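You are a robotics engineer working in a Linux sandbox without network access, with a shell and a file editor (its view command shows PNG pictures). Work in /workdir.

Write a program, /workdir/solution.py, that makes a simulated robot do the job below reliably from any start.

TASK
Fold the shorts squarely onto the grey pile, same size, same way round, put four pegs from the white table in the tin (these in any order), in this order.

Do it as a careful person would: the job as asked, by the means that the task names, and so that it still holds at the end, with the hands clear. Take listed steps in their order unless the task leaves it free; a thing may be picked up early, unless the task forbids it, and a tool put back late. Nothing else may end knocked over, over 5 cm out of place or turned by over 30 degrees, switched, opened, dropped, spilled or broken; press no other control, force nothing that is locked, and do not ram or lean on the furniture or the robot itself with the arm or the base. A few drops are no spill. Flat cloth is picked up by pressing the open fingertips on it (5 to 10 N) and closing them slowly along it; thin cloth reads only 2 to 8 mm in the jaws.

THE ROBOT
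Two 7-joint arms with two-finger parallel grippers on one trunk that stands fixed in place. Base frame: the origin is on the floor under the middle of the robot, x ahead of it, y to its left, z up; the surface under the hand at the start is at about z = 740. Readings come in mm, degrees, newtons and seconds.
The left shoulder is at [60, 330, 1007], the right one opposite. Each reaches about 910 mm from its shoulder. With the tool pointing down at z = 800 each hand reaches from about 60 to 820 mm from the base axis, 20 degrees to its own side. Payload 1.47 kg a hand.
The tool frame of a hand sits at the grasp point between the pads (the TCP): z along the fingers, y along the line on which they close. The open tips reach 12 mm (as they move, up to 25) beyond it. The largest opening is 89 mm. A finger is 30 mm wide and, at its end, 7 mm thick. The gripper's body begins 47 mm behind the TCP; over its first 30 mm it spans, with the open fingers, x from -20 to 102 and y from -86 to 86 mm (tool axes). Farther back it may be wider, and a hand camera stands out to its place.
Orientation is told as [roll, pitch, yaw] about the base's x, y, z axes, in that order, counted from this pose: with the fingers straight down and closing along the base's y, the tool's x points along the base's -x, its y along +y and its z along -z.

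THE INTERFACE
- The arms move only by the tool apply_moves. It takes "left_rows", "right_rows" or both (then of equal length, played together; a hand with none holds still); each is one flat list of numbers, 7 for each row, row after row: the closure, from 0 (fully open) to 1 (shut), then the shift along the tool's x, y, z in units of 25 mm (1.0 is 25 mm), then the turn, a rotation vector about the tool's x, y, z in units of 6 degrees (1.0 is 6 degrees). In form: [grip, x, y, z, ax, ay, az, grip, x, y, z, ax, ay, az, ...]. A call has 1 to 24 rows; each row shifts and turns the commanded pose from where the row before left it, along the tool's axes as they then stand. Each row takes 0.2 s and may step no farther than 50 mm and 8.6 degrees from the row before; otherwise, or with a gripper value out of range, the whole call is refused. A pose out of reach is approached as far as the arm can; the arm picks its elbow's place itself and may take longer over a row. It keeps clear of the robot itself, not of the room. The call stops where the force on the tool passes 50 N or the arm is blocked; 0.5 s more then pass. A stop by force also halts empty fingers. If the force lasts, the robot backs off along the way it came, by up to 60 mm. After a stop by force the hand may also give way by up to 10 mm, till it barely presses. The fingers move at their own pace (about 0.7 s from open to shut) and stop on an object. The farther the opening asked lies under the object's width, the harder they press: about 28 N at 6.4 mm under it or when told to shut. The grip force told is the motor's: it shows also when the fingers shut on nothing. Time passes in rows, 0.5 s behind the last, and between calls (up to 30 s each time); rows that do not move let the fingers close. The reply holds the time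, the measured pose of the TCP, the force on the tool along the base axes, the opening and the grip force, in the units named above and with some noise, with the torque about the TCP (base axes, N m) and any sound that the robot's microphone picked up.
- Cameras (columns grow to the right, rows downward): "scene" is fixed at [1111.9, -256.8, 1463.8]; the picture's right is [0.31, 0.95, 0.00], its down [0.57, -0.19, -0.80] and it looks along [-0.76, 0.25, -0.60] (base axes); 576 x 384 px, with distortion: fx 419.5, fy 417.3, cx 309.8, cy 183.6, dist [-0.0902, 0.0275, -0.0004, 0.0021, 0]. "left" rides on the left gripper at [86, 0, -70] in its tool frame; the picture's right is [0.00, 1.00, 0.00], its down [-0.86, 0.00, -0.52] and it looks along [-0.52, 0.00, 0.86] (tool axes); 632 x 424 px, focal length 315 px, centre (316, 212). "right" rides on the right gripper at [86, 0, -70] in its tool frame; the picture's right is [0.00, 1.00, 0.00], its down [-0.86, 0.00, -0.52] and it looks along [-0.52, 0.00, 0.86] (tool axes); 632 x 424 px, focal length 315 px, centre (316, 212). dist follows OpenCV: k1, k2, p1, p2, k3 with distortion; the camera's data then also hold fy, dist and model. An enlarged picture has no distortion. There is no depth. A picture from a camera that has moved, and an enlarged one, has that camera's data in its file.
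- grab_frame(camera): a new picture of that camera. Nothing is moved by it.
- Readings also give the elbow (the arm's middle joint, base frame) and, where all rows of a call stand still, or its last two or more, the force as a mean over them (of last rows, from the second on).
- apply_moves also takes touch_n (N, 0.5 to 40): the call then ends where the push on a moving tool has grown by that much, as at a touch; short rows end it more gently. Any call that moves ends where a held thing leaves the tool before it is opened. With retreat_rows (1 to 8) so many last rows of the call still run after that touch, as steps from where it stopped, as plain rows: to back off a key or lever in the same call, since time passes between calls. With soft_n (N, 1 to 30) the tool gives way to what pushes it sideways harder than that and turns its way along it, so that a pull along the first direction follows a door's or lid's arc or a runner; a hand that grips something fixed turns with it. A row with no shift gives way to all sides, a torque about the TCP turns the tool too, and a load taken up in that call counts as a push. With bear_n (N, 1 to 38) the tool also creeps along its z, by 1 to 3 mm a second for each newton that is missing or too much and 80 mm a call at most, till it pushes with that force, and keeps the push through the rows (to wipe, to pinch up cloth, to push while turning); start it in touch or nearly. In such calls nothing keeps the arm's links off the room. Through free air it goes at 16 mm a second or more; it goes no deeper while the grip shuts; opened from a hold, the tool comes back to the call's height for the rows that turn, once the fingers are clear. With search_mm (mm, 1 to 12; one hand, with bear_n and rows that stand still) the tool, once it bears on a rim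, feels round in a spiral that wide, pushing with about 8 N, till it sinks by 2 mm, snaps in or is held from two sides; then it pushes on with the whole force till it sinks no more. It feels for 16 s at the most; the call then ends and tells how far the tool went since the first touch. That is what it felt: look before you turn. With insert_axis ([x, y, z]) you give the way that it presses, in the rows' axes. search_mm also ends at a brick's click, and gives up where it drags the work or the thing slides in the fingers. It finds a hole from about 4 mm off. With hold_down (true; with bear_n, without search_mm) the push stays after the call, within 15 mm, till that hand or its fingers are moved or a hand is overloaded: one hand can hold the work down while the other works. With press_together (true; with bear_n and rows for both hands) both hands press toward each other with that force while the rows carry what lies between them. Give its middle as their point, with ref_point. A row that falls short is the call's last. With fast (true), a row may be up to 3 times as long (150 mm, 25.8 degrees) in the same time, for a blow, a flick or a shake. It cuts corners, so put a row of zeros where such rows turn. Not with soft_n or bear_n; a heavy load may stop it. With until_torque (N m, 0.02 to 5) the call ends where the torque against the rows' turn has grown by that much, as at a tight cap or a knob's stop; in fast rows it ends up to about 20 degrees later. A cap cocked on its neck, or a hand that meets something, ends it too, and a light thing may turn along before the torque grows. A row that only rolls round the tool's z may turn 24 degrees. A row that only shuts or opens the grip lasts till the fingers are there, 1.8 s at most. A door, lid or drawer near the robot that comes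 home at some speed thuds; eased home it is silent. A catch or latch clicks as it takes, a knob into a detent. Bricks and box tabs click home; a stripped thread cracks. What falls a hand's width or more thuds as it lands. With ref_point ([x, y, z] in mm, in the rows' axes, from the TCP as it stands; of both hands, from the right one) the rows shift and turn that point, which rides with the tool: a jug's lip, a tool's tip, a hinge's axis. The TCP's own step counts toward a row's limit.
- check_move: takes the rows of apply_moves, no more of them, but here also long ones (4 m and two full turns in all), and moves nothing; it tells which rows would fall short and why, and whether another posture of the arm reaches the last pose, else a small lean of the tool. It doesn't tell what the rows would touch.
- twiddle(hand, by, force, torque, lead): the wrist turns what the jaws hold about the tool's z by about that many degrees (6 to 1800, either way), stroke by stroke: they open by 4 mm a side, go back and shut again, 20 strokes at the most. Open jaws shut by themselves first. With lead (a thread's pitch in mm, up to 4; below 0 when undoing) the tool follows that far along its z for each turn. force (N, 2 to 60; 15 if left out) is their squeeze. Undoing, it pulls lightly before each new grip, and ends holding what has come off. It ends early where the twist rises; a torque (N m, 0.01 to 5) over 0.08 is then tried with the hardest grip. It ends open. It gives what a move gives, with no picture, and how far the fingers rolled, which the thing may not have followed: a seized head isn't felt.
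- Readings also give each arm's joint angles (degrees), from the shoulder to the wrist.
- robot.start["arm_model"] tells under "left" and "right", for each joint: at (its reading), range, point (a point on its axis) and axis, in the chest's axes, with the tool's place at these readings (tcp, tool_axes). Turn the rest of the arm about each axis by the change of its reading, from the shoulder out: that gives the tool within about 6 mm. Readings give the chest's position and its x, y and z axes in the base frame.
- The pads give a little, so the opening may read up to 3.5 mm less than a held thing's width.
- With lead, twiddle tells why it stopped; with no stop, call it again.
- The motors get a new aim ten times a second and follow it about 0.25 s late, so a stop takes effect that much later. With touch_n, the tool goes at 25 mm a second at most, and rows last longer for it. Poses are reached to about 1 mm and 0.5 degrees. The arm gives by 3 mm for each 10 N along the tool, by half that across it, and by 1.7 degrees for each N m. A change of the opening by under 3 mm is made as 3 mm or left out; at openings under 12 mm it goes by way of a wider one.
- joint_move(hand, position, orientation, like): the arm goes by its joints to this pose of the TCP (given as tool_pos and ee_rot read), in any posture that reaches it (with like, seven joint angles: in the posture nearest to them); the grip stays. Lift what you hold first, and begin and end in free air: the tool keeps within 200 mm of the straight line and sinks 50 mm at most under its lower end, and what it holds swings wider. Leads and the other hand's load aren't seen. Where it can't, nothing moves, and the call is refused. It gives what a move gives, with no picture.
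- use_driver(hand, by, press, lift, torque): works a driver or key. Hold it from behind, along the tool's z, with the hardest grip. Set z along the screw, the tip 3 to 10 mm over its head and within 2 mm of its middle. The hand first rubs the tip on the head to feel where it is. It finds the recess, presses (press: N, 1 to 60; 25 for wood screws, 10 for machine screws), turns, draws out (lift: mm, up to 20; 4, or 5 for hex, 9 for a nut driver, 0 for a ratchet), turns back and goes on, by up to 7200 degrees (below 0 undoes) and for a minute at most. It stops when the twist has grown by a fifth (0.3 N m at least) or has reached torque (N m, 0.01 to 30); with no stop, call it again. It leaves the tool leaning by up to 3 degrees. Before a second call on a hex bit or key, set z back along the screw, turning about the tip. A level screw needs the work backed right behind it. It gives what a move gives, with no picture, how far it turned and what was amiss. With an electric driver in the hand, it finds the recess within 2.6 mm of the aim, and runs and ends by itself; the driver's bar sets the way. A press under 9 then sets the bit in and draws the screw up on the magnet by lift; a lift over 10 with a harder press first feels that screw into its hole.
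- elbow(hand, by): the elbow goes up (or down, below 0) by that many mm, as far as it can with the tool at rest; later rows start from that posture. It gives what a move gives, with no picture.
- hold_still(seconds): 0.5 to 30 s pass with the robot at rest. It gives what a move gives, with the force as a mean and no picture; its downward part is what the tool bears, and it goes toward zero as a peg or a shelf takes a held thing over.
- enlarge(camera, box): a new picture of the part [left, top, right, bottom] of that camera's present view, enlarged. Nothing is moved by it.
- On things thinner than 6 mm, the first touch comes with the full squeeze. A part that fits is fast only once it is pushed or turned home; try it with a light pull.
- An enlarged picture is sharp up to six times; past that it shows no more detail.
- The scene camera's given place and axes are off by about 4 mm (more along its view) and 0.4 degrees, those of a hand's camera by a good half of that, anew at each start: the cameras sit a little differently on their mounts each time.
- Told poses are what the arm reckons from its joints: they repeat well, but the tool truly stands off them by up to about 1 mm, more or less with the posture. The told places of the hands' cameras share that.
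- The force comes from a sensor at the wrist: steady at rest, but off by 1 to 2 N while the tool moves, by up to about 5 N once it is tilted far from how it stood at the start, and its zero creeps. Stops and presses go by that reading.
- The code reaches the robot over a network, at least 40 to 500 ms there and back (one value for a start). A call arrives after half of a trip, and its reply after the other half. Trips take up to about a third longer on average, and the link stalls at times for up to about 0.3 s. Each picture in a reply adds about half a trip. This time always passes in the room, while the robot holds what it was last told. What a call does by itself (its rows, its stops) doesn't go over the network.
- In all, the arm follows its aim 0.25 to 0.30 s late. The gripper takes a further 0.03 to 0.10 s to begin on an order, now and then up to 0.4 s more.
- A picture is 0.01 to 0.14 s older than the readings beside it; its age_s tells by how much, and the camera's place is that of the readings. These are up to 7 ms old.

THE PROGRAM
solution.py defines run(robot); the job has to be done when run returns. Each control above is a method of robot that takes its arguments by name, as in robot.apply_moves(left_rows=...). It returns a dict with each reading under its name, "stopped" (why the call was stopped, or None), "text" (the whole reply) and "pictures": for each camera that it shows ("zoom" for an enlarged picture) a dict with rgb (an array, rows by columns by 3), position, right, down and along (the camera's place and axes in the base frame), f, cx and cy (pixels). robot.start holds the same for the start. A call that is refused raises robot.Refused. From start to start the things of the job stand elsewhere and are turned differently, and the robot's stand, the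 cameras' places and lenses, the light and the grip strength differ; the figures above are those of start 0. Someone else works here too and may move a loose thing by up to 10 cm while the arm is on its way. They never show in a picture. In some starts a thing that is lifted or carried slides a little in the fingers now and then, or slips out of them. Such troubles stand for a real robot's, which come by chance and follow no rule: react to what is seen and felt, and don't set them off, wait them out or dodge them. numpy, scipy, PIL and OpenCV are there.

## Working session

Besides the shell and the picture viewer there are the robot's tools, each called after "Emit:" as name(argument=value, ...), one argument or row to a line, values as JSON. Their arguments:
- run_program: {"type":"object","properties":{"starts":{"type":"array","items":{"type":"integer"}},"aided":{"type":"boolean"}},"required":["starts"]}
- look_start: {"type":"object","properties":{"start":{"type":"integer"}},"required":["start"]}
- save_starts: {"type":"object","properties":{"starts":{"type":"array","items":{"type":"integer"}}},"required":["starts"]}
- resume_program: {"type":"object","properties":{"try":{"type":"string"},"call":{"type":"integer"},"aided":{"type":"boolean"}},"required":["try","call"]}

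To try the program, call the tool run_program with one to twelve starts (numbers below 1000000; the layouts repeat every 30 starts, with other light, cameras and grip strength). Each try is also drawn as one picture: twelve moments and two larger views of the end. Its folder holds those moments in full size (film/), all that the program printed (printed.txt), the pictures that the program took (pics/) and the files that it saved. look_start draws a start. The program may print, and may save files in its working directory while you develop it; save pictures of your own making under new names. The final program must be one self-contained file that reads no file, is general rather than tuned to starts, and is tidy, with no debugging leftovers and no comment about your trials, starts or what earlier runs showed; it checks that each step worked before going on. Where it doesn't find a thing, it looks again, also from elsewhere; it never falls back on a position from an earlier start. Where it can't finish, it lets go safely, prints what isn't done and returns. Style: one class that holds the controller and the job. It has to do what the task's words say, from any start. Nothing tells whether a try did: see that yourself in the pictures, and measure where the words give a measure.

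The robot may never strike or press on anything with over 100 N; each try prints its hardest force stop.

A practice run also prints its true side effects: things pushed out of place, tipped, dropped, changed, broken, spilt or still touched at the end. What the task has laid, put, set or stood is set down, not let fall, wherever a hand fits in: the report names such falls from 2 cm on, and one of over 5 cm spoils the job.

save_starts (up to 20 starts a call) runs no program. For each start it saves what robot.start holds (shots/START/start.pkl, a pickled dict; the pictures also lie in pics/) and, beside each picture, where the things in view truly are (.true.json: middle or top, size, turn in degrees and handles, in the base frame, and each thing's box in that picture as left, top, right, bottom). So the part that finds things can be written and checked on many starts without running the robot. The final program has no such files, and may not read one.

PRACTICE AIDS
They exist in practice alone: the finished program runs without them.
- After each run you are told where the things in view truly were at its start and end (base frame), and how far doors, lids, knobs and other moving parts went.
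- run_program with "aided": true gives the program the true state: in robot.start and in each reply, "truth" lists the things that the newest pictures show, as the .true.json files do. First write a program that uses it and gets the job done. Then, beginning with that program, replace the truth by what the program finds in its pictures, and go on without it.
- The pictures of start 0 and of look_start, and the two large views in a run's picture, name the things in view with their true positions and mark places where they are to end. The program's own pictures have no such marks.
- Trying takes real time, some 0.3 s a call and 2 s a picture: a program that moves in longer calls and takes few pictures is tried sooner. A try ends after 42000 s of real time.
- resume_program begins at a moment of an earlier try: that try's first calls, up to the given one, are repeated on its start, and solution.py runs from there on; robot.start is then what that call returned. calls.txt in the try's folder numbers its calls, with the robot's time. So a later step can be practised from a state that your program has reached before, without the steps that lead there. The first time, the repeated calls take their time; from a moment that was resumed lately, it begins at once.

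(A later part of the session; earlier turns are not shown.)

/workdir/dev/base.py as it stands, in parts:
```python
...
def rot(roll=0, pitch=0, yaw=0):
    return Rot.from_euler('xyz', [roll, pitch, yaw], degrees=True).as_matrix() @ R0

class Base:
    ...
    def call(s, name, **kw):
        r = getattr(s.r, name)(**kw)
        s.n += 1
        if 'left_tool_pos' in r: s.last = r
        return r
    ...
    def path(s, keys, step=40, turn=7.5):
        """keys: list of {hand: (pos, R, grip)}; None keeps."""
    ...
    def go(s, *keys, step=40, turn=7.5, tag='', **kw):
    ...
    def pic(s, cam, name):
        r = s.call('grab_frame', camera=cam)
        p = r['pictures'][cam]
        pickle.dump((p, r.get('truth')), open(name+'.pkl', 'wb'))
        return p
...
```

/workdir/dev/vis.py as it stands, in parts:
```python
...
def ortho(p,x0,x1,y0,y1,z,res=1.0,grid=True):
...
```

```bash
cd /workdir; python3 -c "
import sys; sys.path.insert(0,'dev')
from vis import *
d='runs/004_start14/pics/'
ims=[cv2.resize(cv2.imread(d+n)[130:384,180:540],None,fx=1.8,fy=1.8,interpolation=cv2.INTER_CUBIC) for n in ['000_scene.png','010_scene.png','012_scene.png','014_scene.png']]
a=cv2.resize(cv2.imread(d+'000_left.png'),ims[0].shape[1::-1]); b=cv2.resize(cv2.imread(d+'008_right.png'),ims[0].shape[1::-1])
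cv2.imwrite('tmp/a.png',np.vstack([np.hstack(ims[:2]+[a]),np.hstack(ims[2:]+[b])]))
"
```

```text
(no output)
```

View /workdir/tmp/a.png

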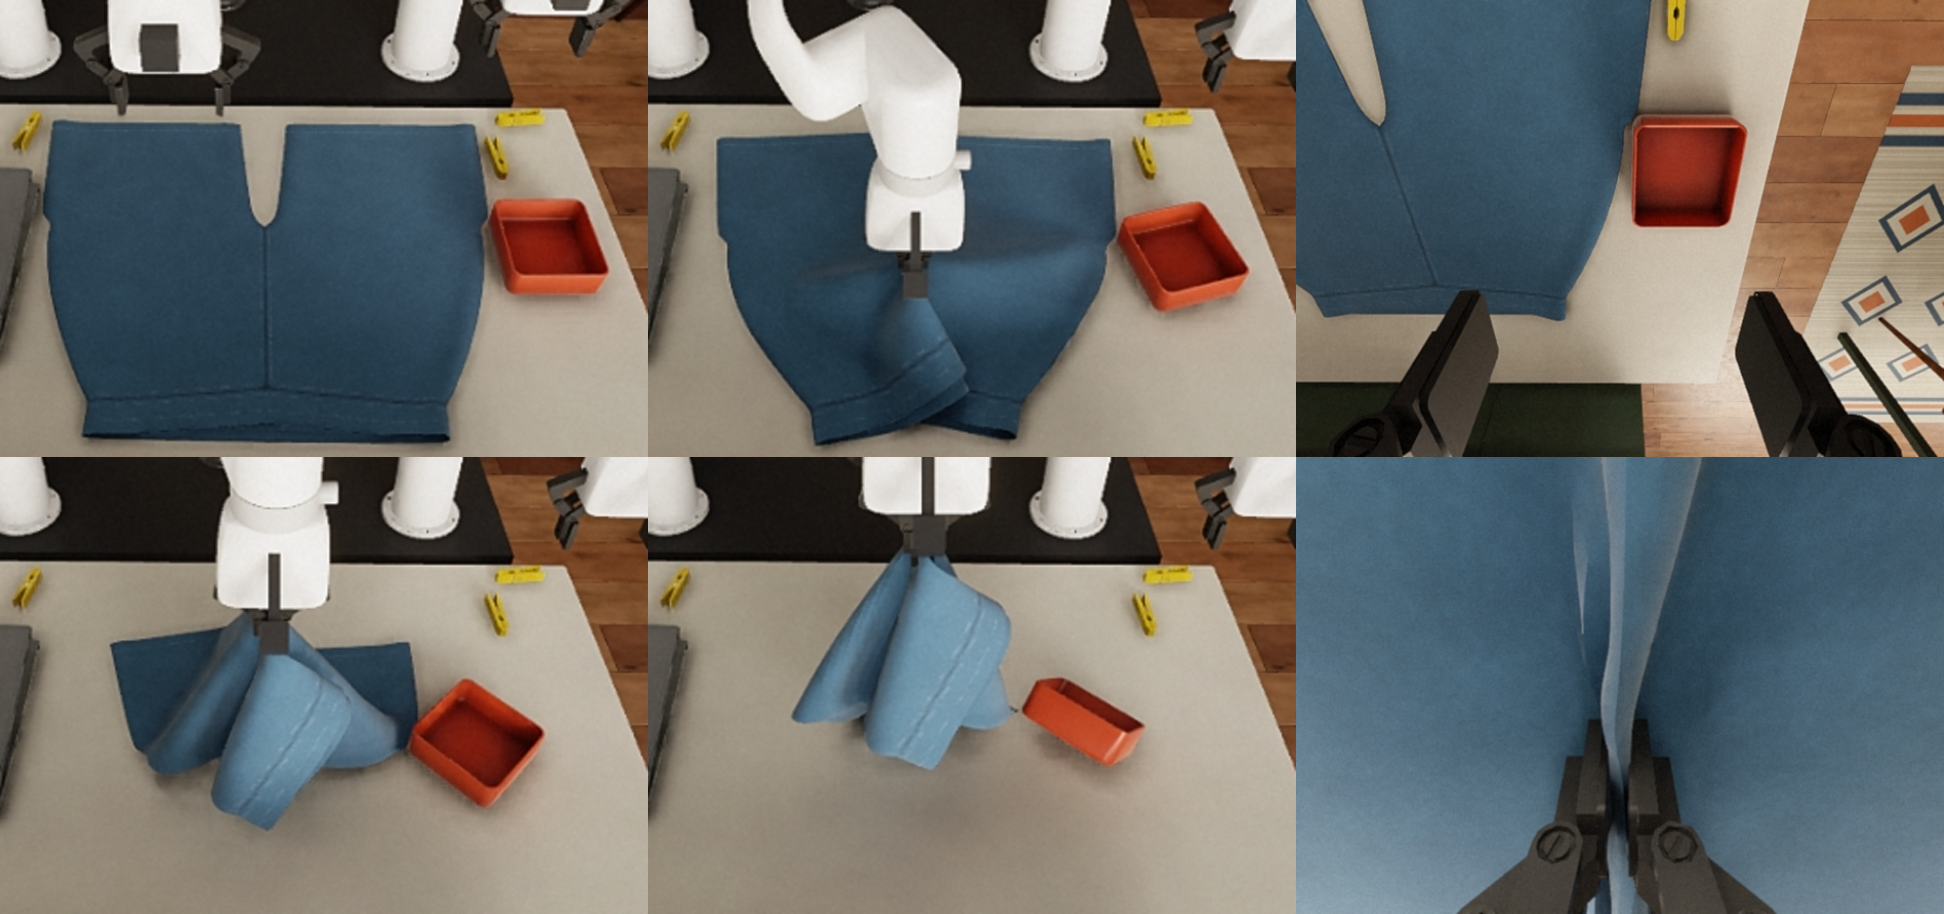

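```bash
cd /workdir; which gcc g++ cc clang; python3 -c "import numba" ; pip list 2>/dev/null | head -30
cat >> dev/base.py <<'E'

def shorts(t):
    return [x for x in t if x['name']=='blue shorts'][0]
def truth(b, name):
    r = b.call('grab_frame', camera='scene')
    pickle.dump((r['pictures']['scene'], r.get('truth')), open(name+'.pkl','wb'))
    if r.get('truth'):
        S = shorts(r['truth']); print(name, {k: S[k] for k in ('centre','own_corners','neck','top_z','lies_open')})
        return S
def G(gap): return 1-gap/89
def pinch(b, hands, force=7, n=5):
    b.go({**{h:(None,) for h in hands},'n':5}, bear_n=force, tag='bear')
    b.go({**{h:(None,None,1.0) for h in hands},'n':n}, bear_n=force, tag='close')
E
python3 - <<'E'
import sys; sys.path.insert(0,'dev')
from vis import *
d=pickle.load(open('shots/1/start.pkl','rb'))
for cam in ['left','right']:
    im=ortho(d['pictures'][cam],300,830,-280,420,743,1.0,grid=False).astype(int)
    m=(im[...,0]-im[...,2]>25)
    print(cam)
    for a in range(5,480,25):
        r=830-(325+a); c=np.where(m[r])[0]
        if len(c): 
            e=np.where(np.diff(c)>3)[0]
            print(a, 420-c[0]-70, 420-c[-1]-70, [(420-c[i]-70,420-c[i+1]-70) for i in e])
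E
for s in 2 32; do python3 -c "
import pickle; print(pickle.load(open('shots/$s/start.pkl','rb'))['left_tool_pos'])"; done
```

```text
left
5 315 -147 [(np.int64(33), np.int64(-36))]
30 313 -160 [(np.int64(31), np.int64(-34))]
55 310 -173 [(np.int64(29), np.int64(-31))]
80 308 -186 [(np.int64(27), np.int64(-29))]
105 306 -199 [(np.int64(24), np.int64(-26))]
130 303 -212 [(np.int64(21), np.int64(-23))]
155 301 -225 [(np.int64(19), np.int64(-20))]
180 290 -238 [(np.int64(10), np.int64(-11))]
205 284 -251 []
230 280 -264 []
255 276 -276 []
280 269 -270 []
305 261 -261 []
330 252 -252 []
355 241 -241 [(np.int64(-25), np.int64(-64))]
380 230 -229 [(np.int64(-19), np.int64(-83))]
405 216 -216 [(np.int64(-19), np.int64(-103))]
430 202 -201 [(np.int64(-18), np.int64(-122))]
455 196 -197 [(np.int64(-18), np.int64(-144))]
right
5 214 -315 [(np.int64(36), np.int64(-34))]
30 227 -313 [(np.int64(34), np.int64(-32))]
55 240 -310 [(np.int64(31), np.int64(-30))]
80 253 -308 [(np.int64(29), np.int64(-27))]
105 266 -305 [(np.int64(27), np.int64(-25))]
130 279 -303 [(np.int64(23), np.int64(-22))]
155 292 -300 [(np.int64(21), np.int64(-19))]
180 296 -291 [(np.int64(13), np.int64(-11))]
205 286 -283 []
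230 283 -280 []
255 279 -276 []
280 273 -269 []
305 266 -261 []
330 257 -252 [(np.int64(113), np.int64(79))]
355 246 -241 [(np.int64(131), np.int64(71))]
380 235 -230 [(np.int64(149), np.int64(71))]
405 222 -217 [(np.int64(167), np.int64(72))]
430 208 -202 [(np.int64(191), np.int64(71))]
455 71 -196 []
[496.2, 401.1, 1031.5]
[444.2, 337.3, 1057.9]which: no gcc in (/usr/local/sbin:/usr/local/bin:/usr/sbin:/usr/bin:/sbin:/bin)
which: no g++ in (/usr/local/sbin:/usr/local/bin:/usr/sbin:/usr/bin:/sbin:/bin)
which: no cc in (/usr/local/sbin:/usr/local/bin:/usr/sbin:/usr/bin:/sbin:/bin)
which: no clang in (/usr/local/sbin:/usr/local/bin:/usr/sbin:/usr/bin:/sbin:/bin)
Traceback (most recent call last):
  File "<string>", line 1, in <module>
    import numba
ModuleNotFoundError: No module named 'numba'
```

```bash
cd /workdir; cat > dev/e3.py <<'E'
import time
def W(a): return float(np.interp(a,[0,155,180,230,280,330,380,430,480],[316,301,290,280,269,252,230,202,197]))
def run(robot):
    b = Base(robot); t0=time.time(); print('wall',t0)
    x0=round(robot.start['left_tool_pos'][0]); var={496:0,444:1}.get(x0,2); print('variant',var)
    S = shorts(robot.start['truth']); yc=S['neck'][1]; xh=S['neck'][0]-480
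    Y=rot(0,0,180)
    if var<2:
        a=240; w=W(a)-(12 if var==0 else 32); x=xh+a
        b.call('joint_move', hand='left', position=[x,yc+w,820], orientation=[0,0,180], like=[0,20,0,100,0,70,0])
        b.go({'left':([x,yc+w,772],Y,G(45))})
        pinch(b,['left'],n=4)
        b.pic('left','g')
        def arc(t): return ([x, yc+w*math.cos(t), 770+0.8*w*math.sin(t)], Y)
        b.go(*[{'left':arc(t)} for t in np.radians(np.arange(7.5,91,7.5))], tag='up')
        truth(b,'s1'); b.pic('right','r1')
        b.go(*[{'left':arc(t)} for t in np.radians(np.arange(97.5,173,7.5))],{'left':([x,yc-w,778],Y)}, tag='down')
        truth(b,'s2') if False else None
E
cat > dev/e3.py <<'E'
import time
def W(a): return float(np.interp(a,[0,155,180,230,280,330,380,430,480],[316,301,290,280,269,252,230,202,197]))
def run(robot):
    b = Base(robot); t0=time.time(); print('wall',t0)
    x0=round(robot.start['left_tool_pos'][0]); var={496:0,444:1}.get(x0,2); print('variant',var)
    S = shorts(robot.start['truth']); yc=S['neck'][1]; xh=S['neck'][0]-480
    Y=rot(0,0,180)
    if var<2:
        A={'left':(240, W(240)-(12 if var==0 else 32))}
        b.go({'right':([330,-330,950],rot(0,0,-50))})
        RR={'left':Y}
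    else:
        A={'left':(380,W(380)-12),'right':(50,W(50)-12)}
        RR={'left':Y,'right':rot(25,0,0)}
    def arc(h,t,dz=0):
        a,w=A[h]
        return ([xh+a, yc+w*math.cos(t), 770+dz+0.8*w*math.sin(t)], RR[h] if h=='left' else rot(25,0,-30*min(1,max(0,t/math.pi*2-1))))
    b.call('joint_move', hand='left', position=arc('left',0,50)[0], orientation=[0,0,180], like=[0,20,0,100,0,70,0])
    if var==2: b.go({'right':arc('right',0,50)})
    b.go({h:(*arc(h,0,2),G(45)) for h in A})
    print(b.last['text'])
    pinch(b,list(A),n=4)
    b.pic('left','g')
    b.go(*[{h:arc(h,t) for h in A} for t in np.radians(np.arange(7.5,91,7.5))], tag='up'); print(b.last['text'])
    truth(b,'s1')
    b.go(*[{h:arc(h,t) for h in A} for t in np.radians(np.arange(97.5,173,7.5))],{h:arc(h,math.pi,8) for h in A}, tag='down');print(b.last['text'])
    truth(b,'s2'); b.pic('left','g2')
    b.go({h:(None,None,G(50)) for h in A},{h:(arc(h,math.pi,120)[0],) for h in A},step=25,tag='open')
    b.go({'left':([xh+200,yc+100,1000],)})
    truth(b,'s3')
    print('wall',time.time(), time.time()-t0)
E
cat dev/base.py dev/e3.py > solution.py
```

```text
(no output)
```

Emit:
run_program(
  starts=[2,32,62],
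  aided=true,
)

```text
start 2: the program ran to its end; ended at 27 s after 14 calls; force stops 0; side effects: none; picture: runs/005_start2/film.png
truly, at the start (base frame, mm): blue shorts middle [513.0, 70.0, 742.0], its own corners (two of the hem, then the upper outer ends) [[275.0, 388.0, 745.0], [275.0, -247.0, 746.0], [755.0, -129.0, 746.0], [754.0, 265.0, 750.0]], the middle of its top edge [755.0, 70.0, 742.0], 100% lying open; peg middle [294.0, 421.0, 748.0], turned 174.0 degrees; peg tin top [583.0, 462.0, 744.0], turned -173.0 degrees; peg middle [314.0, -371.0, 748.0], turned -177.0 degrees; peg middle [302.0, -287.0, 748.0], turned -1.0 degrees; peg middle [454.0, 421.0, 748.0], turned 144.0 degrees; tin middle [583.0, 462.0, 762.0], turned -173.0 degrees; folded grey shorts middle [516.0, -395.0, 765.0], turned -89.0 degrees; folded grey shorts middle [522.0, -389.0, 749.0], turned -91.0 degrees
truly, at the end (base frame, mm): blue shorts middle [518.0, -61.0, 747.0], its own corners (two of the hem, then the upper outer ends) [[567.0, -18.0, 756.0], [277.0, -243.0, 744.0], [750.0, -111.0, 745.0], [573.0, 11.0, 760.0]], the middle of its top edge [740.0, 45.0, 768.0], 48% lying open; peg middle [294.0, 421.0, 748.0], turned 174.0 degrees; peg tin top [583.0, 462.0, 744.0], turned -173.0 degrees; peg middle [314.0, -371.0, 748.0], turned -177.0 degrees; peg middle [302.0, -287.0, 748.0], turned -1.0 degrees; peg middle [454.0, 421.0, 748.0], turned 144.0 degrees; folded grey shorts middle [517.0, -394.0, 765.0], turned -89.0 degrees; folded grey shorts middle [522.0, -388.0, 748.0], turned -92.0 degrees; tin middle [583.0, 462.0, 762.0], turned -173.0 degrees
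 1284.9]
right_tool_pos: [329.8, -329.8, 949.3]
right_ee_rot: [0.0, -0.3, -50.1]
right_ft_force: [0.0, -0.1, 0.3]
right_wrist_torque: [0.02, 0.0, -0.01]
right_finger_gap: 88.9
right_grip_force: 0.1
right_joint angles: [-7.8, -41.1, 7.0, 154.5, 4.8, 66.2, -134.2]
right_elbow: [-90.9, -303.0, 1261.9]
left joints allow a turn about the tool's z of: [200.0, -150.0]
chest position: [0.3, -0.1, 1007.0]
chest axes: [[1.0, -0.0001, -0.0001], [0.0001, 1.0, -0.0001], [0.0001, 0.0001, 1.0]]
s1 {'centre': [518.0, 19.0, 777.0], 'own_corners': [[565.0, 118.0, 772.0], [277.0, -243.0, 745.0], [750.0, -111.0, 745.0], [579.0, 138.0, 757.0]], 'neck': [742.0, 88.0, 742.0], 'top_z': 966.0, 'lies_open': 0.6}
[9] down t=22.1 stop=None | l p=[514.9, -196.3, 778.4] r=[0.2, -0.2, -179.8] f=[0.2, -0.4, 0.3] gap=5.9 gf=7.1 | r p=[329.8, -329.8, 949.3] r=[0.0, -0.3, -50.1] f=[-0.1, 0.0, 0.2] gap=88.9 gf=0.1
time: 22.1
left_tool_pos: [514.9, -196.3, 778.4]
left_ee_rot: [0.2, -0.2, -179.8]
left_ft_force: [0.2, -0.4, 0.3]
left_wrist_torque: [-0.01, 0.02, -0.01]
left_finger_gap: 5.9
left_grip_force: 7.1
left_joint angles: [52.6, 59.5, -6.6, 57.5, 6.7, 63.2, 46.4]
left_elbow: [234.1, 112.1, 1111.2]
right_tool_pos: [329.8, -329.8, 949.3]
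right_ee_rot: [0.0, -0.3, -50.1]
right_ft_force: [-0.1, 0.0, 0.2]
right_wrist_torque: [-0.01, -0.02, 0.01]
right_finger_gap: 88.9
right_grip_force: 0.1
right_joint angles: [-7.7, -41.1, 7.0, 154.5, 4.8, 66.2, -134.2]
right_elbow: [-90.9, -303.0, 1261.9]
left joints allow a turn about the tool's z of: [240.0, -140.0]
chest position: [0.2, -0.1, 1007.0]
chest axes: [[1.0, 0.0, 0.0], [0.0, 1.0, 0.0], [0.0, 0.0, 1.0]]
s2 {'centre': [518.0, -61.0, 747.0], 'own_corners': [[567.0, -19.0, 757.0], [277.0, -243.0, 744.0], [750.0, -111.0, 745.0], [573.0, 10.0, 760.0]], 'neck': [740.0, 45.0, 768.0], 'top_z': 781.0, 'lies_open': 0.48}
[12] open t=24.5 stop=None | l p=[514.5, -194.9, 890.4] r=[0.3, -0.1, -179.8] f=[0.1, -0.1, -0.3] gap=49.7 gf=0.1 | r p=[329.8, -329.8, 949.2] r=[0.0, -0.3, -50.1] f=[0.0, 0.0, 0.0] gap=88.9 gf=0.1
[13]  t=27.1 stop=None | l p=[475.9, 168.1, 999.9] r=[0.4, -0.1, -179.9] f=[-0.1, -0.5, -0.1] gap=49.7 gf=0.1 | r p=[329.8, -329.9, 949.2] r=[0.0, -0.2, -50.1] f=[-0.1, 0.0, -0.1] gap=88.9 gf=0.0
s3 {'centre': [518.0, -61.0, 747.0], 'own_corners': [[567.0, -18.0, 756.0], [277.0, -243.0, 744.0], [750.0, -111.0, 745.0], [573.0, 11.0, 760.0]], 'neck': [740.0, 45.0, 768.0], 'top_z': 781.0, 'lies_open': 0.48}
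wall 1798481747.9072783 484.676513671875

start 32: the program ran to its end; ended at 29 s after 14 calls; force stops 0; side effects: none; picture: runs/005_start32/film.png
truly, at the start (base frame, mm): blue shorts middle [513.0, 70.0, 742.0], its own corners (two of the hem, then the upper outer ends) [[275.0, 388.0, 745.0], [275.0, -248.0, 746.0], [755.0, -129.0, 746.0], [754.0, 265.0, 750.0]], the middle of its top edge [755.0, 70.0, 742.0], 100% lying open; peg middle [294.0, 421.0, 748.0], turned 174.0 degrees; peg tin top [583.0, 462.0, 744.0], turned -173.0 degrees; peg middle [314.0, -371.0, 748.0], turned -177.0 degrees; peg middle [302.0, -287.0, 748.0], turned -1.0 degrees; peg middle [454.0, 421.0, 748.0], turned 144.0 degrees; tin middle [583.0, 462.0, 762.0], turned -173.0 degrees
truly, at the end (base frame, mm): blue shorts middle [518.0, -56.0, 747.0], its own corners (two of the hem, then the upper outer ends) [[570.0, 5.0, 754.0], [276.0, -244.0, 745.0], [751.0, -117.0, 745.0], [572.0, 24.0, 760.0]], the middle of its top edge [742.0, 47.0, 768.0], 49% lying open; peg middle [294.0, 421.0, 748.0], turned 174.0 degrees; peg tin top [583.0, 462.0, 744.0], turned -173.0 degrees; peg middle [314.0, -371.0, 748.0], turned -177.0 degrees; peg middle [302.0, -287.0, 748.0], turned -1.0 degrees; peg middle [454.0, 421.0, 748.0], turned 144.0 degrees; folded grey shorts middle [517.0, -395.0, 765.0], turned -89.0 degrees; folded grey shorts middle [522.0, -389.0, 748.0], turned -92.0 degrees; tin middle [583.0, 462.0, 762.0], turned -173.0 degrees
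, 312.0, 1281.0]
right_tool_pos: [330.3, -329.3, 950.1]
right_ee_rot: [-0.2, 0.1, -49.9]
right_ft_force: [0.0, -0.2, 0.0]
right_wrist_torque: [0.04, 0.0, 0.0]
right_finger_gap: 88.8
right_grip_force: 0.1
right_joint angles: [13.3, -41.1, -11.6, 153.9, -8.2, 67.1, -122.2]
right_elbow: [-87.1, -376.0, 1262.0]
left joints allow a turn about the tool's z of: [240.0, -140.0]
chest position: [0.0, 0.2, 1007.0]
chest axes: [[1.0, 0.0, -0.0001], [0.0, 1.0, 0.0], [0.0001, 0.0, 1.0]]
s1 {'centre': [519.0, 17.0, 775.0], 'own_corners': [[548.0, 154.0, 758.0], [276.0, -244.0, 745.0], [751.0, -116.0, 745.0], [584.0, 138.0, 750.0]], 'neck': [745.0, 83.0, 742.0], 'top_z': 950.0, 'lies_open': 0.62}
[9] down t=21.5 stop=None | l p=[515.1, -175.4, 779.7] r=[0.2, 0.3, -180.0] f=[0.2, -0.2, 2.7] gap=4.9 gf=19.5 | r p=[330.2, -329.3, 950.1] r=[-0.2, 0.2, -50.0] f=[-0.4, -0.1, 0.2] gap=88.8 gf=0.0
time: 21.5
left_tool_pos: [515.1, -175.4, 779.7]
left_ee_rot: [0.2, 0.3, -180.0]
left_ft_force: [0.2, -0.2, 2.7]
left_wrist_torque: [-0.05, 0.03, -0.02]
left_finger_gap: 4.9
left_grip_force: 19.5
left_joint angles: [28.2, 59.9, 34.5, 65.0, -33.2, 63.9, 63.1]
left_elbow: [289.1, 174.0, 1116.1]
right_tool_pos: [330.2, -329.3, 950.1]
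right_ee_rot: [-0.2, 0.2, -50.0]
right_ft_force: [-0.4, -0.1, 0.2]
right_wrist_torque: [0.01, -0.06, 0.0]
right_finger_gap: 88.8
right_grip_force: 0.0
right_joint angles: [13.3, -41.1, -11.6, 153.9, -8.2, 67.1, -122.2]
right_elbow: [-87.1, -376.0, 1262.0]
left joints allow a turn about the tool's z of: [250.0, -130.0]
chest position: [-0.2, 0.2, 1007.0]
chest axes: [[1.0, 0.0, 0.0001], [0.0, 1.0, 0.0], [-0.0001, 0.0, 1.0]]
s2 {'centre': [518.0, -56.0, 747.0], 'own_corners': [[569.0, 5.0, 754.0], [276.0, -244.0, 745.0], [751.0, -117.0, 745.0], [572.0, 24.0, 760.0]], 'neck': [742.0, 46.0, 768.0], 'top_z': 783.0, 'lies_open': 0.49}
[12] open t=24.6 stop=None | l p=[514.1, -177.0, 888.0] r=[-0.1, 0.1, 179.9] f=[0.6, -0.1, 0.0] gap=49.7 gf=0.1 | r p=[330.3, -329.3, 950.1] r=[-0.2, 0.2, -49.9] f=[-0.1, -0.2, 0.1] gap=88.8 gf=0.0
[13]  t=28.2 stop=None | l p=[474.6, 170.1, 998.7] r=[0.1, 0.1, 179.9] f=[0.5, -0.2, 0.1] gap=49.7 gf=0.2 | r p=[330.3, -329.3, 950.1] r=[-0.2, 0.2, -50.0] f=[0.1, -0.1, 0.3] gap=88.8 gf=0.1
s3 {'centre': [518.0, -56.0, 747.0], 'own_corners': [[570.0, 5.0, 754.0], [276.0, -244.0, 745.0], [751.0, -117.0, 745.0], [572.0, 24.0, 760.0]], 'neck': [742.0, 47.0, 768.0], 'top_z': 783.0, 'lies_open': 0.49}
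wall 1798481742.1638696 478.45957922935486

start 62: the program ran to its end; ended at 34 s after 14 calls; force stops 0; side effects: none; picture: runs/005_start62/film.png
truly, at the start (base frame, mm): blue shorts middle [513.0, 70.0, 742.0], its own corners (two of the hem, then the upper outer ends) [[275.0, 388.0, 745.0], [275.0, -247.0, 746.0], [755.0, -129.0, 746.0], [754.0, 265.0, 750.0]], the middle of its top edge [755.0, 70.0, 742.0], 100% lying open; peg middle [294.0, 421.0, 748.0], turned 174.0 degrees; peg tin top [583.0, 462.0, 744.0], turned -173.0 degrees; peg middle [314.0, -371.0, 748.0], turned -177.0 degrees; peg middle [302.0, -287.0, 748.0], turned -1.0 degrees; peg middle [454.0, 421.0, 748.0], turned 144.0 degrees; tin middle [583.0, 462.0, 762.0], turned -173.0 degrees
truly, at the end (base frame, mm): blue shorts middle [553.0, -14.0, 746.0], its own corners (two of the hem, then the upper outer ends) [[660.0, 248.0, 742.0], [280.0, -239.0, 744.0], [755.0, -106.0, 744.0], [744.0, -140.0, 752.0]], the middle of its top edge [749.0, 55.0, 764.0], 66% lying open; peg middle [295.0, 426.0, 748.0], turned -178.0 degrees; peg tin top [583.0, 462.0, 744.0], turned -173.0 degrees; peg middle [314.0, -371.0, 748.0], turned -177.0 degrees; peg middle [302.0, -287.0, 748.0], turned -1.0 degrees; peg middle [462.0, 428.0, 748.0], turned 149.0 degrees; folded grey shorts middle [518.0, -393.0, 764.0], turned -90.0 degrees; folded grey shorts middle [524.0, -387.0, 748.0], turned -93.0 degrees; tin middle [583.0, 462.0, 762.0], turned -173.0 degrees
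truly, parts that move: kitchen scale tare button slides from 0 (shut) to 2 (open) mm: -0 at the start, -0 to -0 on the way, -0 at the end; kettle switch turns from 0 (shut) to 14 (open) degrees: -0 at the start, -0 to -0 on the way, -0 at the end
, 13.6, 130.0, 26.9, 45.5, -146.1]
right_elbow: [43.1, -327.0, 1304.1]
left joints allow a turn about the tool's z of: [220.0, -160.0]
right joints allow a turn about the tool's z of: [330.0, -30.0]
chest position: [0.1, 0.1, 1007.0]
chest axes: [[1.0, 0.0, 0.0], [0.0, 1.0, 0.0], [0.0, 0.0, 1.0]]
s1 {'centre': [546.0, 39.0, 767.0], 'own_corners': [[577.0, 352.0, 742.0], [280.0, -239.0, 744.0], [755.0, -106.0, 746.0], [748.0, 63.0, 905.0]], 'neck': [749.0, 92.0, 742.0], 'top_z': 929.0, 'lies_open': 0.75}
[9] down t=27.5 stop=None | l p=[654.0, -54.3, 911.5] r=[0.2, 0.1, 180.0] f=[-0.1, 0.4, -0.7] gap=5.1 gf=6.7 | r p=[324.3, -113.7, 960.4] r=[24.8, -0.2, -12.7] f=[0.3, 0.4, -0.2] gap=0.0 gf=22.0
time: 27.5
left_tool_pos: [654.0, -54.3, 911.5]
left_ee_rot: [0.2, 0.1, 180.0]
left_ft_force: [-0.1, 0.4, -0.7]
left_wrist_torque: [-0.02, 0.01, 0.0]
left_finger_gap: 5.1
left_grip_force: 6.7
left_joint angles: [30.1, 64.3, 11.3, 27.2, -10.0, 88.7, 35.2]
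left_elbow: [303.0, 178.0, 1088.0]
left hand out of reach, approached as far as the arm can: row 6 (row 6: the arm is stretched; short by 10.0 mm and 0.0 degrees)
right_tool_pos: [324.3, -113.7, 960.4]
right_ee_rot: [24.8, -0.2, -12.7]
right_ft_force: [0.3, 0.4, -0.2]
right_wrist_torque: [-0.06, 0.06, -0.02]
right_finger_gap: 0.0
right_grip_force: 22.0
right_joint angles: [85.6, -60.9, -51.8, 156.3, -39.4, 52.5, -103.0]
right_elbow: [82.9, -573.1, 1178.0]
left joints allow a turn about the tool's z of: [210.0, -140.0]
right joints allow a turn about the tool's z of: [360.0, -90.0]
chest position: [0.1, 0.1, 1007.0]
chest axes: [[1.0, 0.0, 0.0], [0.0, 1.0, 0.0], [0.0, 0.0, 1.0]]
s2 {'centre': [553.0, -7.0, 761.0], 'own_corners': [[660.0, 248.0, 742.0], [280.0, -239.0, 744.0], [755.0, -106.0, 746.0], [746.0, -65.0, 875.0]], 'neck': [749.0, 56.0, 764.0], 'top_z': 901.0, 'lies_open': 0.65}
[12] open t=29.8 stop=None | l p=[653.4, -56.6, 910.5] r=[0.3, 0.2, 180.0] f=[-0.1, 0.0, 0.3] gap=49.9 gf=0.0 | r p=[324.0, -132.9, 948.4] r=[24.9, -0.2, -12.7] f=[0.4, 0.4, 0.3] gap=49.6 gf=0.1
[13]  t=33.2 stop=None | l p=[474.2, 168.9, 1000.1] r=[0.3, 0.1, 180.0] f=[0.1, -0.1, 0.0] gap=49.9 gf=0.1 | r p=[324.0, -132.7, 948.5] r=[24.8, -0.2, -12.7] f=[0.4, 0.2, -0.1] gap=49.6 gf=0.0
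s3 {'centre': [553.0, -14.0, 746.0], 'own_corners': [[660.0, 248.0, 742.0], [280.0, -239.0, 744.0], [755.0, -106.0, 744.0], [744.0, -140.0, 752.0]], 'neck': [749.0, 55.0, 764.0], 'top_z': 768.0, 'lies_open': 0.66}
wall 1798481852.773814 589.194807767868
```

```bash
cd /workdir; for d in $(ls -d runs/* | tail -3); do echo $d; grep -v "^left_\|^chest\|^right_\|allow a turn\|^time" $d/printed.txt | cut -c1-330; done
```

```text
runs/005_start2
wall 1798481263.2307649
variant 0
[1]  t=2.4 stop=None | l p=[496.3, 401.1, 1031.4] r=[0.0, 0.0, 0.0] f=[0.3, -0.2, 0.2] gap=88.9 gf=0.0 | r p=[329.7, -330.1, 949.0] r=[0.1, -0.3, -50.2] f=[-0.2, 0.3, 0.1] gap=88.9 gf=0.0
[3]  t=7.4 stop=None | l p=[514.7, 336.1, 772.0] r=[0.1, 0.1, 180.0] f=[0.2, -0.4, 0.2] gap=45.1 gf=0.2 | r p=[329.8, -329.8, 949.2] r=[0.0, -0.3, -50.1] f=[-0.1, -0.1, -0.1] gap=88.9 gf=0.2
[4] bear t=9.0 stop=None | l p=[515.4, 335.7, 765.2] r=[0.5, 0.2, 179.9] f=[-1.8, -1.2, 6.8] gap=45.8 gf=1.2 | r p=[329.7, -329.9, 949.3] r=[0.0, -0.3, -50.1] f=[0.1, 0.3, -0.1] gap=88.9 gf=0.1
[5] close t=15.8 stop=None | l p=[516.5, 334.3, 767.3] r=[0.2, 0.4, 179.8] f=[0.0, -2.5, 7.0] gap=6.3 gf=8.3 | r p=[329.7, -329.9, 949.3] r=[0.0, -0.3, -50.1] f=[0.1, -0.1, -0.1] gap=88.9 gf=0.0
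[7] up t=18.9 stop=None | l p=[515.4, 70.6, 977.8] r=[-0.5, -0.4, -179.8] f=[0.1, 0.0, -0.7] gap=5.9 gf=6.5 | r p=[329.8, -329.8, 949.3] r=[0.0, -0.3, -50.1] f=[0.0, -0.1, 0.3] gap=88.9 gf=0.1
s1 {'centre': [518.0, 19.0, 777.0], 'own_corners': [[565.0, 118.0, 772.0], [277.0, -243.0, 745.0], [750.0, -111.0, 745.0], [579.0, 138.0, 757.0]], 'neck': [742.0, 88.0, 742.0], 'top_z': 966.0, 'lies_open': 0.6}
[9] down t=22.1 stop=None | l p=[514.9, -196.3, 778.4] r=[0.2, -0.2, -179.8] f=[0.2, -0.4, 0.3] gap=5.9 gf=7.1 | r p=[329.8, -329.8, 949.3] r=[0.0, -0.3, -50.1] f=[-0.1, 0.0, 0.2] gap=88.9 gf=0.1
s2 {'centre': [518.0, -61.0, 747.0], 'own_corners': [[567.0, -19.0, 757.0], [277.0, -243.0, 744.0], [750.0, -111.0, 745.0], [573.0, 10.0, 760.0]], 'neck': [740.0, 45.0, 768.0], 'top_z': 781.0, 'lies_open': 0.48}
[12] open t=24.5 stop=None | l p=[514.5, -194.9, 890.4] r=[0.3, -0.1, -179.8] f=[0.1, -0.1, -0.3] gap=49.7 gf=0.1 | r p=[329.8, -329.8, 949.2] r=[0.0, -0.3, -50.1] f=[0.0, 0.0, 0.0] gap=88.9 gf=0.1
[13]  t=27.1 stop=None | l p=[475.9, 168.1, 999.9] r=[0.4, -0.1, -179.9] f=[-0.1, -0.5, -0.1] gap=49.7 gf=0.1 | r p=[329.8, -329.9, 949.2] r=[0.0, -0.2, -50.1] f=[-0.1, 0.0, -0.1] gap=88.9 gf=0.0
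s3 {'centre': [518.0, -61.0, 747.0], 'own_corners': [[567.0, -18.0, 756.0], [277.0, -243.0, 744.0], [750.0, -111.0, 745.0], [573.0, 11.0, 760.0]], 'neck': [740.0, 45.0, 768.0], 'top_z': 781.0, 'lies_open': 0.48}
wall 1798481747.9072783 484.676513671875
runs/005_start32
wall 1798481263.7042906
variant 1
[1]  t=3.1 stop=None | l p=[444.2, 337.1, 1057.9] r=[0.1, -0.1, -0.2] f=[0.2, 0.1, 0.0] gap=88.8 gf=0.1 | r p=[330.2, -329.5, 950.1] r=[-0.2, 0.2, -50.0] f=[-0.1, -0.1, 0.1] gap=88.8 gf=0.1
[3]  t=9.1 stop=None | l p=[515.6, 315.8, 772.6] r=[0.1, -0.2, -180.0] f=[0.0, 0.2, 0.1] gap=45.1 gf=0.1 | r p=[330.3, -329.3, 950.1] r=[-0.2, 0.2, -50.0] f=[0.1, 0.0, 0.2] gap=88.8 gf=0.1
[4] bear t=11.4 stop=None | l p=[516.9, 315.5, 766.4] r=[0.3, 0.2, 179.9] f=[-1.3, -0.6, 8.3] gap=43.2 gf=2.0 | r p=[330.2, -329.4, 950.1] r=[-0.2, 0.2, -49.9] f=[0.0, 0.0, 0.2] gap=88.8 gf=0.1
[5] close t=14.4 stop=None | l p=[517.2, 314.9, 767.7] r=[0.5, 0.3, 179.8] f=[0.2, -1.1, 7.6] gap=4.9 gf=20.1 | r p=[330.2, -329.4, 950.1] r=[-0.2, 0.2, -50.0] f=[0.0, 0.1, 0.1] gap=88.8 gf=0.0
[7] up t=17.9 stop=None | l p=[515.9, 70.1, 961.8] r=[-0.3, -0.4, -179.7] f=[0.5, 0.2, -1.0] gap=4.9 gf=20.4 | r p=[330.3, -329.3, 950.1] r=[-0.2, 0.1, -49.9] f=[0.0, -0.2, 0.0] gap=88.8 gf=0.1
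s1 {'centre': [519.0, 17.0, 775.0], 'own_corners': [[548.0, 154.0, 758.0], [276.0, -244.0, 745.0], [751.0, -116.0, 745.0], [584.0, 138.0, 750.0]], 'neck': [745.0, 83.0, 742.0], 'top_z': 950.0, 'lies_open': 0.62}
[9] down t=21.5 stop=None | l p=[515.1, -175.4, 779.7] r=[0.2, 0.3, -180.0] f=[0.2, -0.2, 2.7] gap=4.9 gf=19.5 | r p=[330.2, -329.3, 950.1] r=[-0.2, 0.2, -50.0] f=[-0.4, -0.1, 0.2] gap=88.8 gf=0.0
s2 {'centre': [518.0, -56.0, 747.0], 'own_corners': [[569.0, 5.0, 754.0], [276.0, -244.0, 745.0], [751.0, -117.0, 745.0], [572.0, 24.0, 760.0]], 'neck': [742.0, 46.0, 768.0], 'top_z': 783.0, 'lies_open': 0.49}
[12] open t=24.6 stop=None | l p=[514.1, -177.0, 888.0] r=[-0.1, 0.1, 179.9] f=[0.6, -0.1, 0.0] gap=49.7 gf=0.1 | r p=[330.3, -329.3, 950.1] r=[-0.2, 0.2, -49.9] f=[-0.1, -0.2, 0.1] gap=88.8 gf=0.0
[13]  t=28.2 stop=None | l p=[474.6, 170.1, 998.7] r=[0.1, 0.1, 179.9] f=[0.5, -0.2, 0.1] gap=49.7 gf=0.2 | r p=[330.3, -329.3, 950.1] r=[-0.2, 0.2, -50.0] f=[0.1, -0.1, 0.3] gap=88.8 gf=0.1
s3 {'centre': [518.0, -56.0, 747.0], 'own_corners': [[570.0, 5.0, 754.0], [276.0, -244.0, 745.0], [751.0, -117.0, 745.0], [572.0, 24.0, 760.0]], 'neck': [742.0, 47.0, 768.0], 'top_z': 783.0, 'lies_open': 0.49}
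wall 1798481742.1638696 478.45957922935486
runs/005_start62
wall 1798481263.5790064
variant 2
[2]  t=7.5 stop=None | l p=[654.6, 287.6, 820.1] r=[0.0, 0.0, 180.0] f=[0.0, 0.0, 0.0] gap=89.0 gf=0.0 | r p=[325.2, 369.3, 820.3] r=[24.8, -0.2, 0.1] f=[0.9, 0.0, 0.2] gap=89.0 gf=0.1
[3]  t=8.7 stop=None | l p=[655.7, 288.3, 771.6] r=[0.0, 0.2, -180.0] f=[0.2, -0.3, 0.2] gap=45.1 gf=0.1 | r p=[325.2, 369.4, 774.7] r=[25.2, 0.4, 0.1] f=[-0.2, -1.4, 4.9] gap=44.8 gf=0.6
[4] bear t=10.5 stop=None | l p=[656.4, 287.4, 765.0] r=[0.3, 0.4, 179.8] f=[-2.5, -0.5, 6.8] gap=46.1 gf=0.8 | r p=[325.8, 370.0, 772.4] r=[25.2, 0.1, -0.1] f=[0.9, -2.2, 4.5] gap=45.4 gf=0.4
[5] close t=17.9 stop=None | l p=[656.4, 285.0, 767.4] r=[0.1, 0.4, 179.9] f=[-1.9, -2.2, 7.3] gap=7.7 gf=13.6 | r p=[325.1, 374.3, 766.2] r=[25.3, -0.1, -0.2] f=[0.6, -2.3, 6.6] gap=0.0 gf=22.1
[7] up t=22.2 stop=None | l p=[655.4, 73.9, 940.5] r=[-0.2, -0.5, 180.0] f=[-0.1, 0.2, -0.9] gap=5.1 gf=6.8 | r p=[326.1, 71.2, 1005.0] r=[25.0, 0.3, 0.3] f=[0.4, 0.2, -0.1] gap=0.0 gf=22.3
s1 {'centre': [546.0, 39.0, 767.0], 'own_corners': [[577.0, 352.0, 742.0], [280.0, -239.0, 744.0], [755.0, -106.0, 746.0], [748.0, 63.0, 905.0]], 'neck': [749.0, 92.0, 742.0], 'top_z': 929.0, 'lies_open': 0.75}
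[9] down t=27.5 stop=None | l p=[654.0, -54.3, 911.5] r=[0.2, 0.1, 180.0] f=[-0.1, 0.4, -0.7] gap=5.1 gf=6.7 | r p=[324.3, -113.7, 960.4] r=[24.8, -0.2, -12.7] f=[0.3, 0.4, -0.2] gap=0.0 gf=22.0
left hand out of reach, approached as far as the arm can: row 6 (row 6: the arm is stretched; short by 10.0 mm and 0.0 degrees)
s2 {'centre': [553.0, -7.0, 761.0], 'own_corners': [[660.0, 248.0, 742.0], [280.0, -239.0, 744.0], [755.0, -106.0, 746.0], [746.0, -65.0, 875.0]], 'neck': [749.0, 56.0, 764.0], 'top_z': 901.0, 'lies_open': 0.65}
[12] open t=29.8 stop=None | l p=[653.4, -56.6, 910.5] r=[0.3, 0.2, 180.0] f=[-0.1, 0.0, 0.3] gap=49.9 gf=0.0 | r p=[324.0, -132.9, 948.4] r=[24.9, -0.2, -12.7] f=[0.4, 0.4, 0.3] gap=49.6 gf=0.1
[13]  t=33.2 stop=None | l p=[474.2, 168.9, 1000.1] r=[0.3, 0.1, 180.0] f=[0.1, -0.1, 0.0] gap=49.9 gf=0.1 | r p=[324.0, -132.7, 948.5] r=[24.8, -0.2, -12.7] f=[0.4, 0.2, -0.1] gap=49.6 gf=0.0
s3 {'centre': [553.0, -14.0, 746.0], 'own_corners': [[660.0, 248.0, 742.0], [280.0, -239.0, 744.0], [755.0, -106.0, 744.0], [744.0, -140.0, 752.0]], 'neck': [749.0, 55.0, 764.0], 'top_z': 768.0, 'lies_open': 0.66}
wall 1798481852.773814 589.194807767868
```

```bash
cd /workdir; cat > dev/show.py <<'E'
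import sys,glob,os,pickle; sys.path.insert(0,'/workdir/dev')
from vis import *
# usage: show.py run_prefix names... ; name 'o:x' = ortho
pre=sys.argv[1]; names=[a for a in sys.argv[2:] if '=' not in a]; opt=dict(a.split('=') for a in sys.argv[2:] if '=' in a)
H=int(opt.get('h',300)); Wd=int(H*1.5)
box=[float(v) for v in opt.get('box','200,850,-600,375').split(',')]
dirs=sorted(glob.glob(f'/workdir/runs/{pre}*'),key=lambda d:int(d.split('start')[-1].split('_')[0]))
if 'only' in opt: dirs=[d for d in dirs if d.split('start')[-1] in opt['only'].split(',')]
rows=[]
for d in dirs:
    row=[]
    for n in names:
        o=n.startswith('o:'); f=f"{d}/{n.split(':')[-1]}.pkl"
        im=np.zeros((H,Wd,3),np.uint8)
        if os.path.exists(f):
            p=pickle.load(open(f,'rb'))[0]
            if o:
                res=max((box[1]-box[0])/H,(box[3]-box[2])/Wd)
                a=ortho(p,*box,float(opt.get('z',750)),res)[:H,:Wd]; im[:a.shape[0],:a.shape[1]]=a
            else: im=cv2.resize(cv2.cvtColor(p['rgb'],cv2.COLOR_RGB2BGR),(Wd,H),interpolation=cv2.INTER_AREA)
        cv2.putText(im,d.split('start')[-1]+' '+n,(30,H-8),0,0.5,(0,255,0),1)
        row.append(im)
    rows.append(row)
if 'cols' in opt:
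    c=int(opt['cols']); al=[i for r in rows for i in r]
    while len(al)%c: al.append(al[0]*0)
    rows=[al[i:i+c] for i in range(0,len(al),c)]
cv2.imwrite('/workdir/tmp/a.png',np.vstack([np.hstack(r) for r in rows]))
E
python3 dev/show.py 005 g s1 g2 s3
```

```text
(no output)
```

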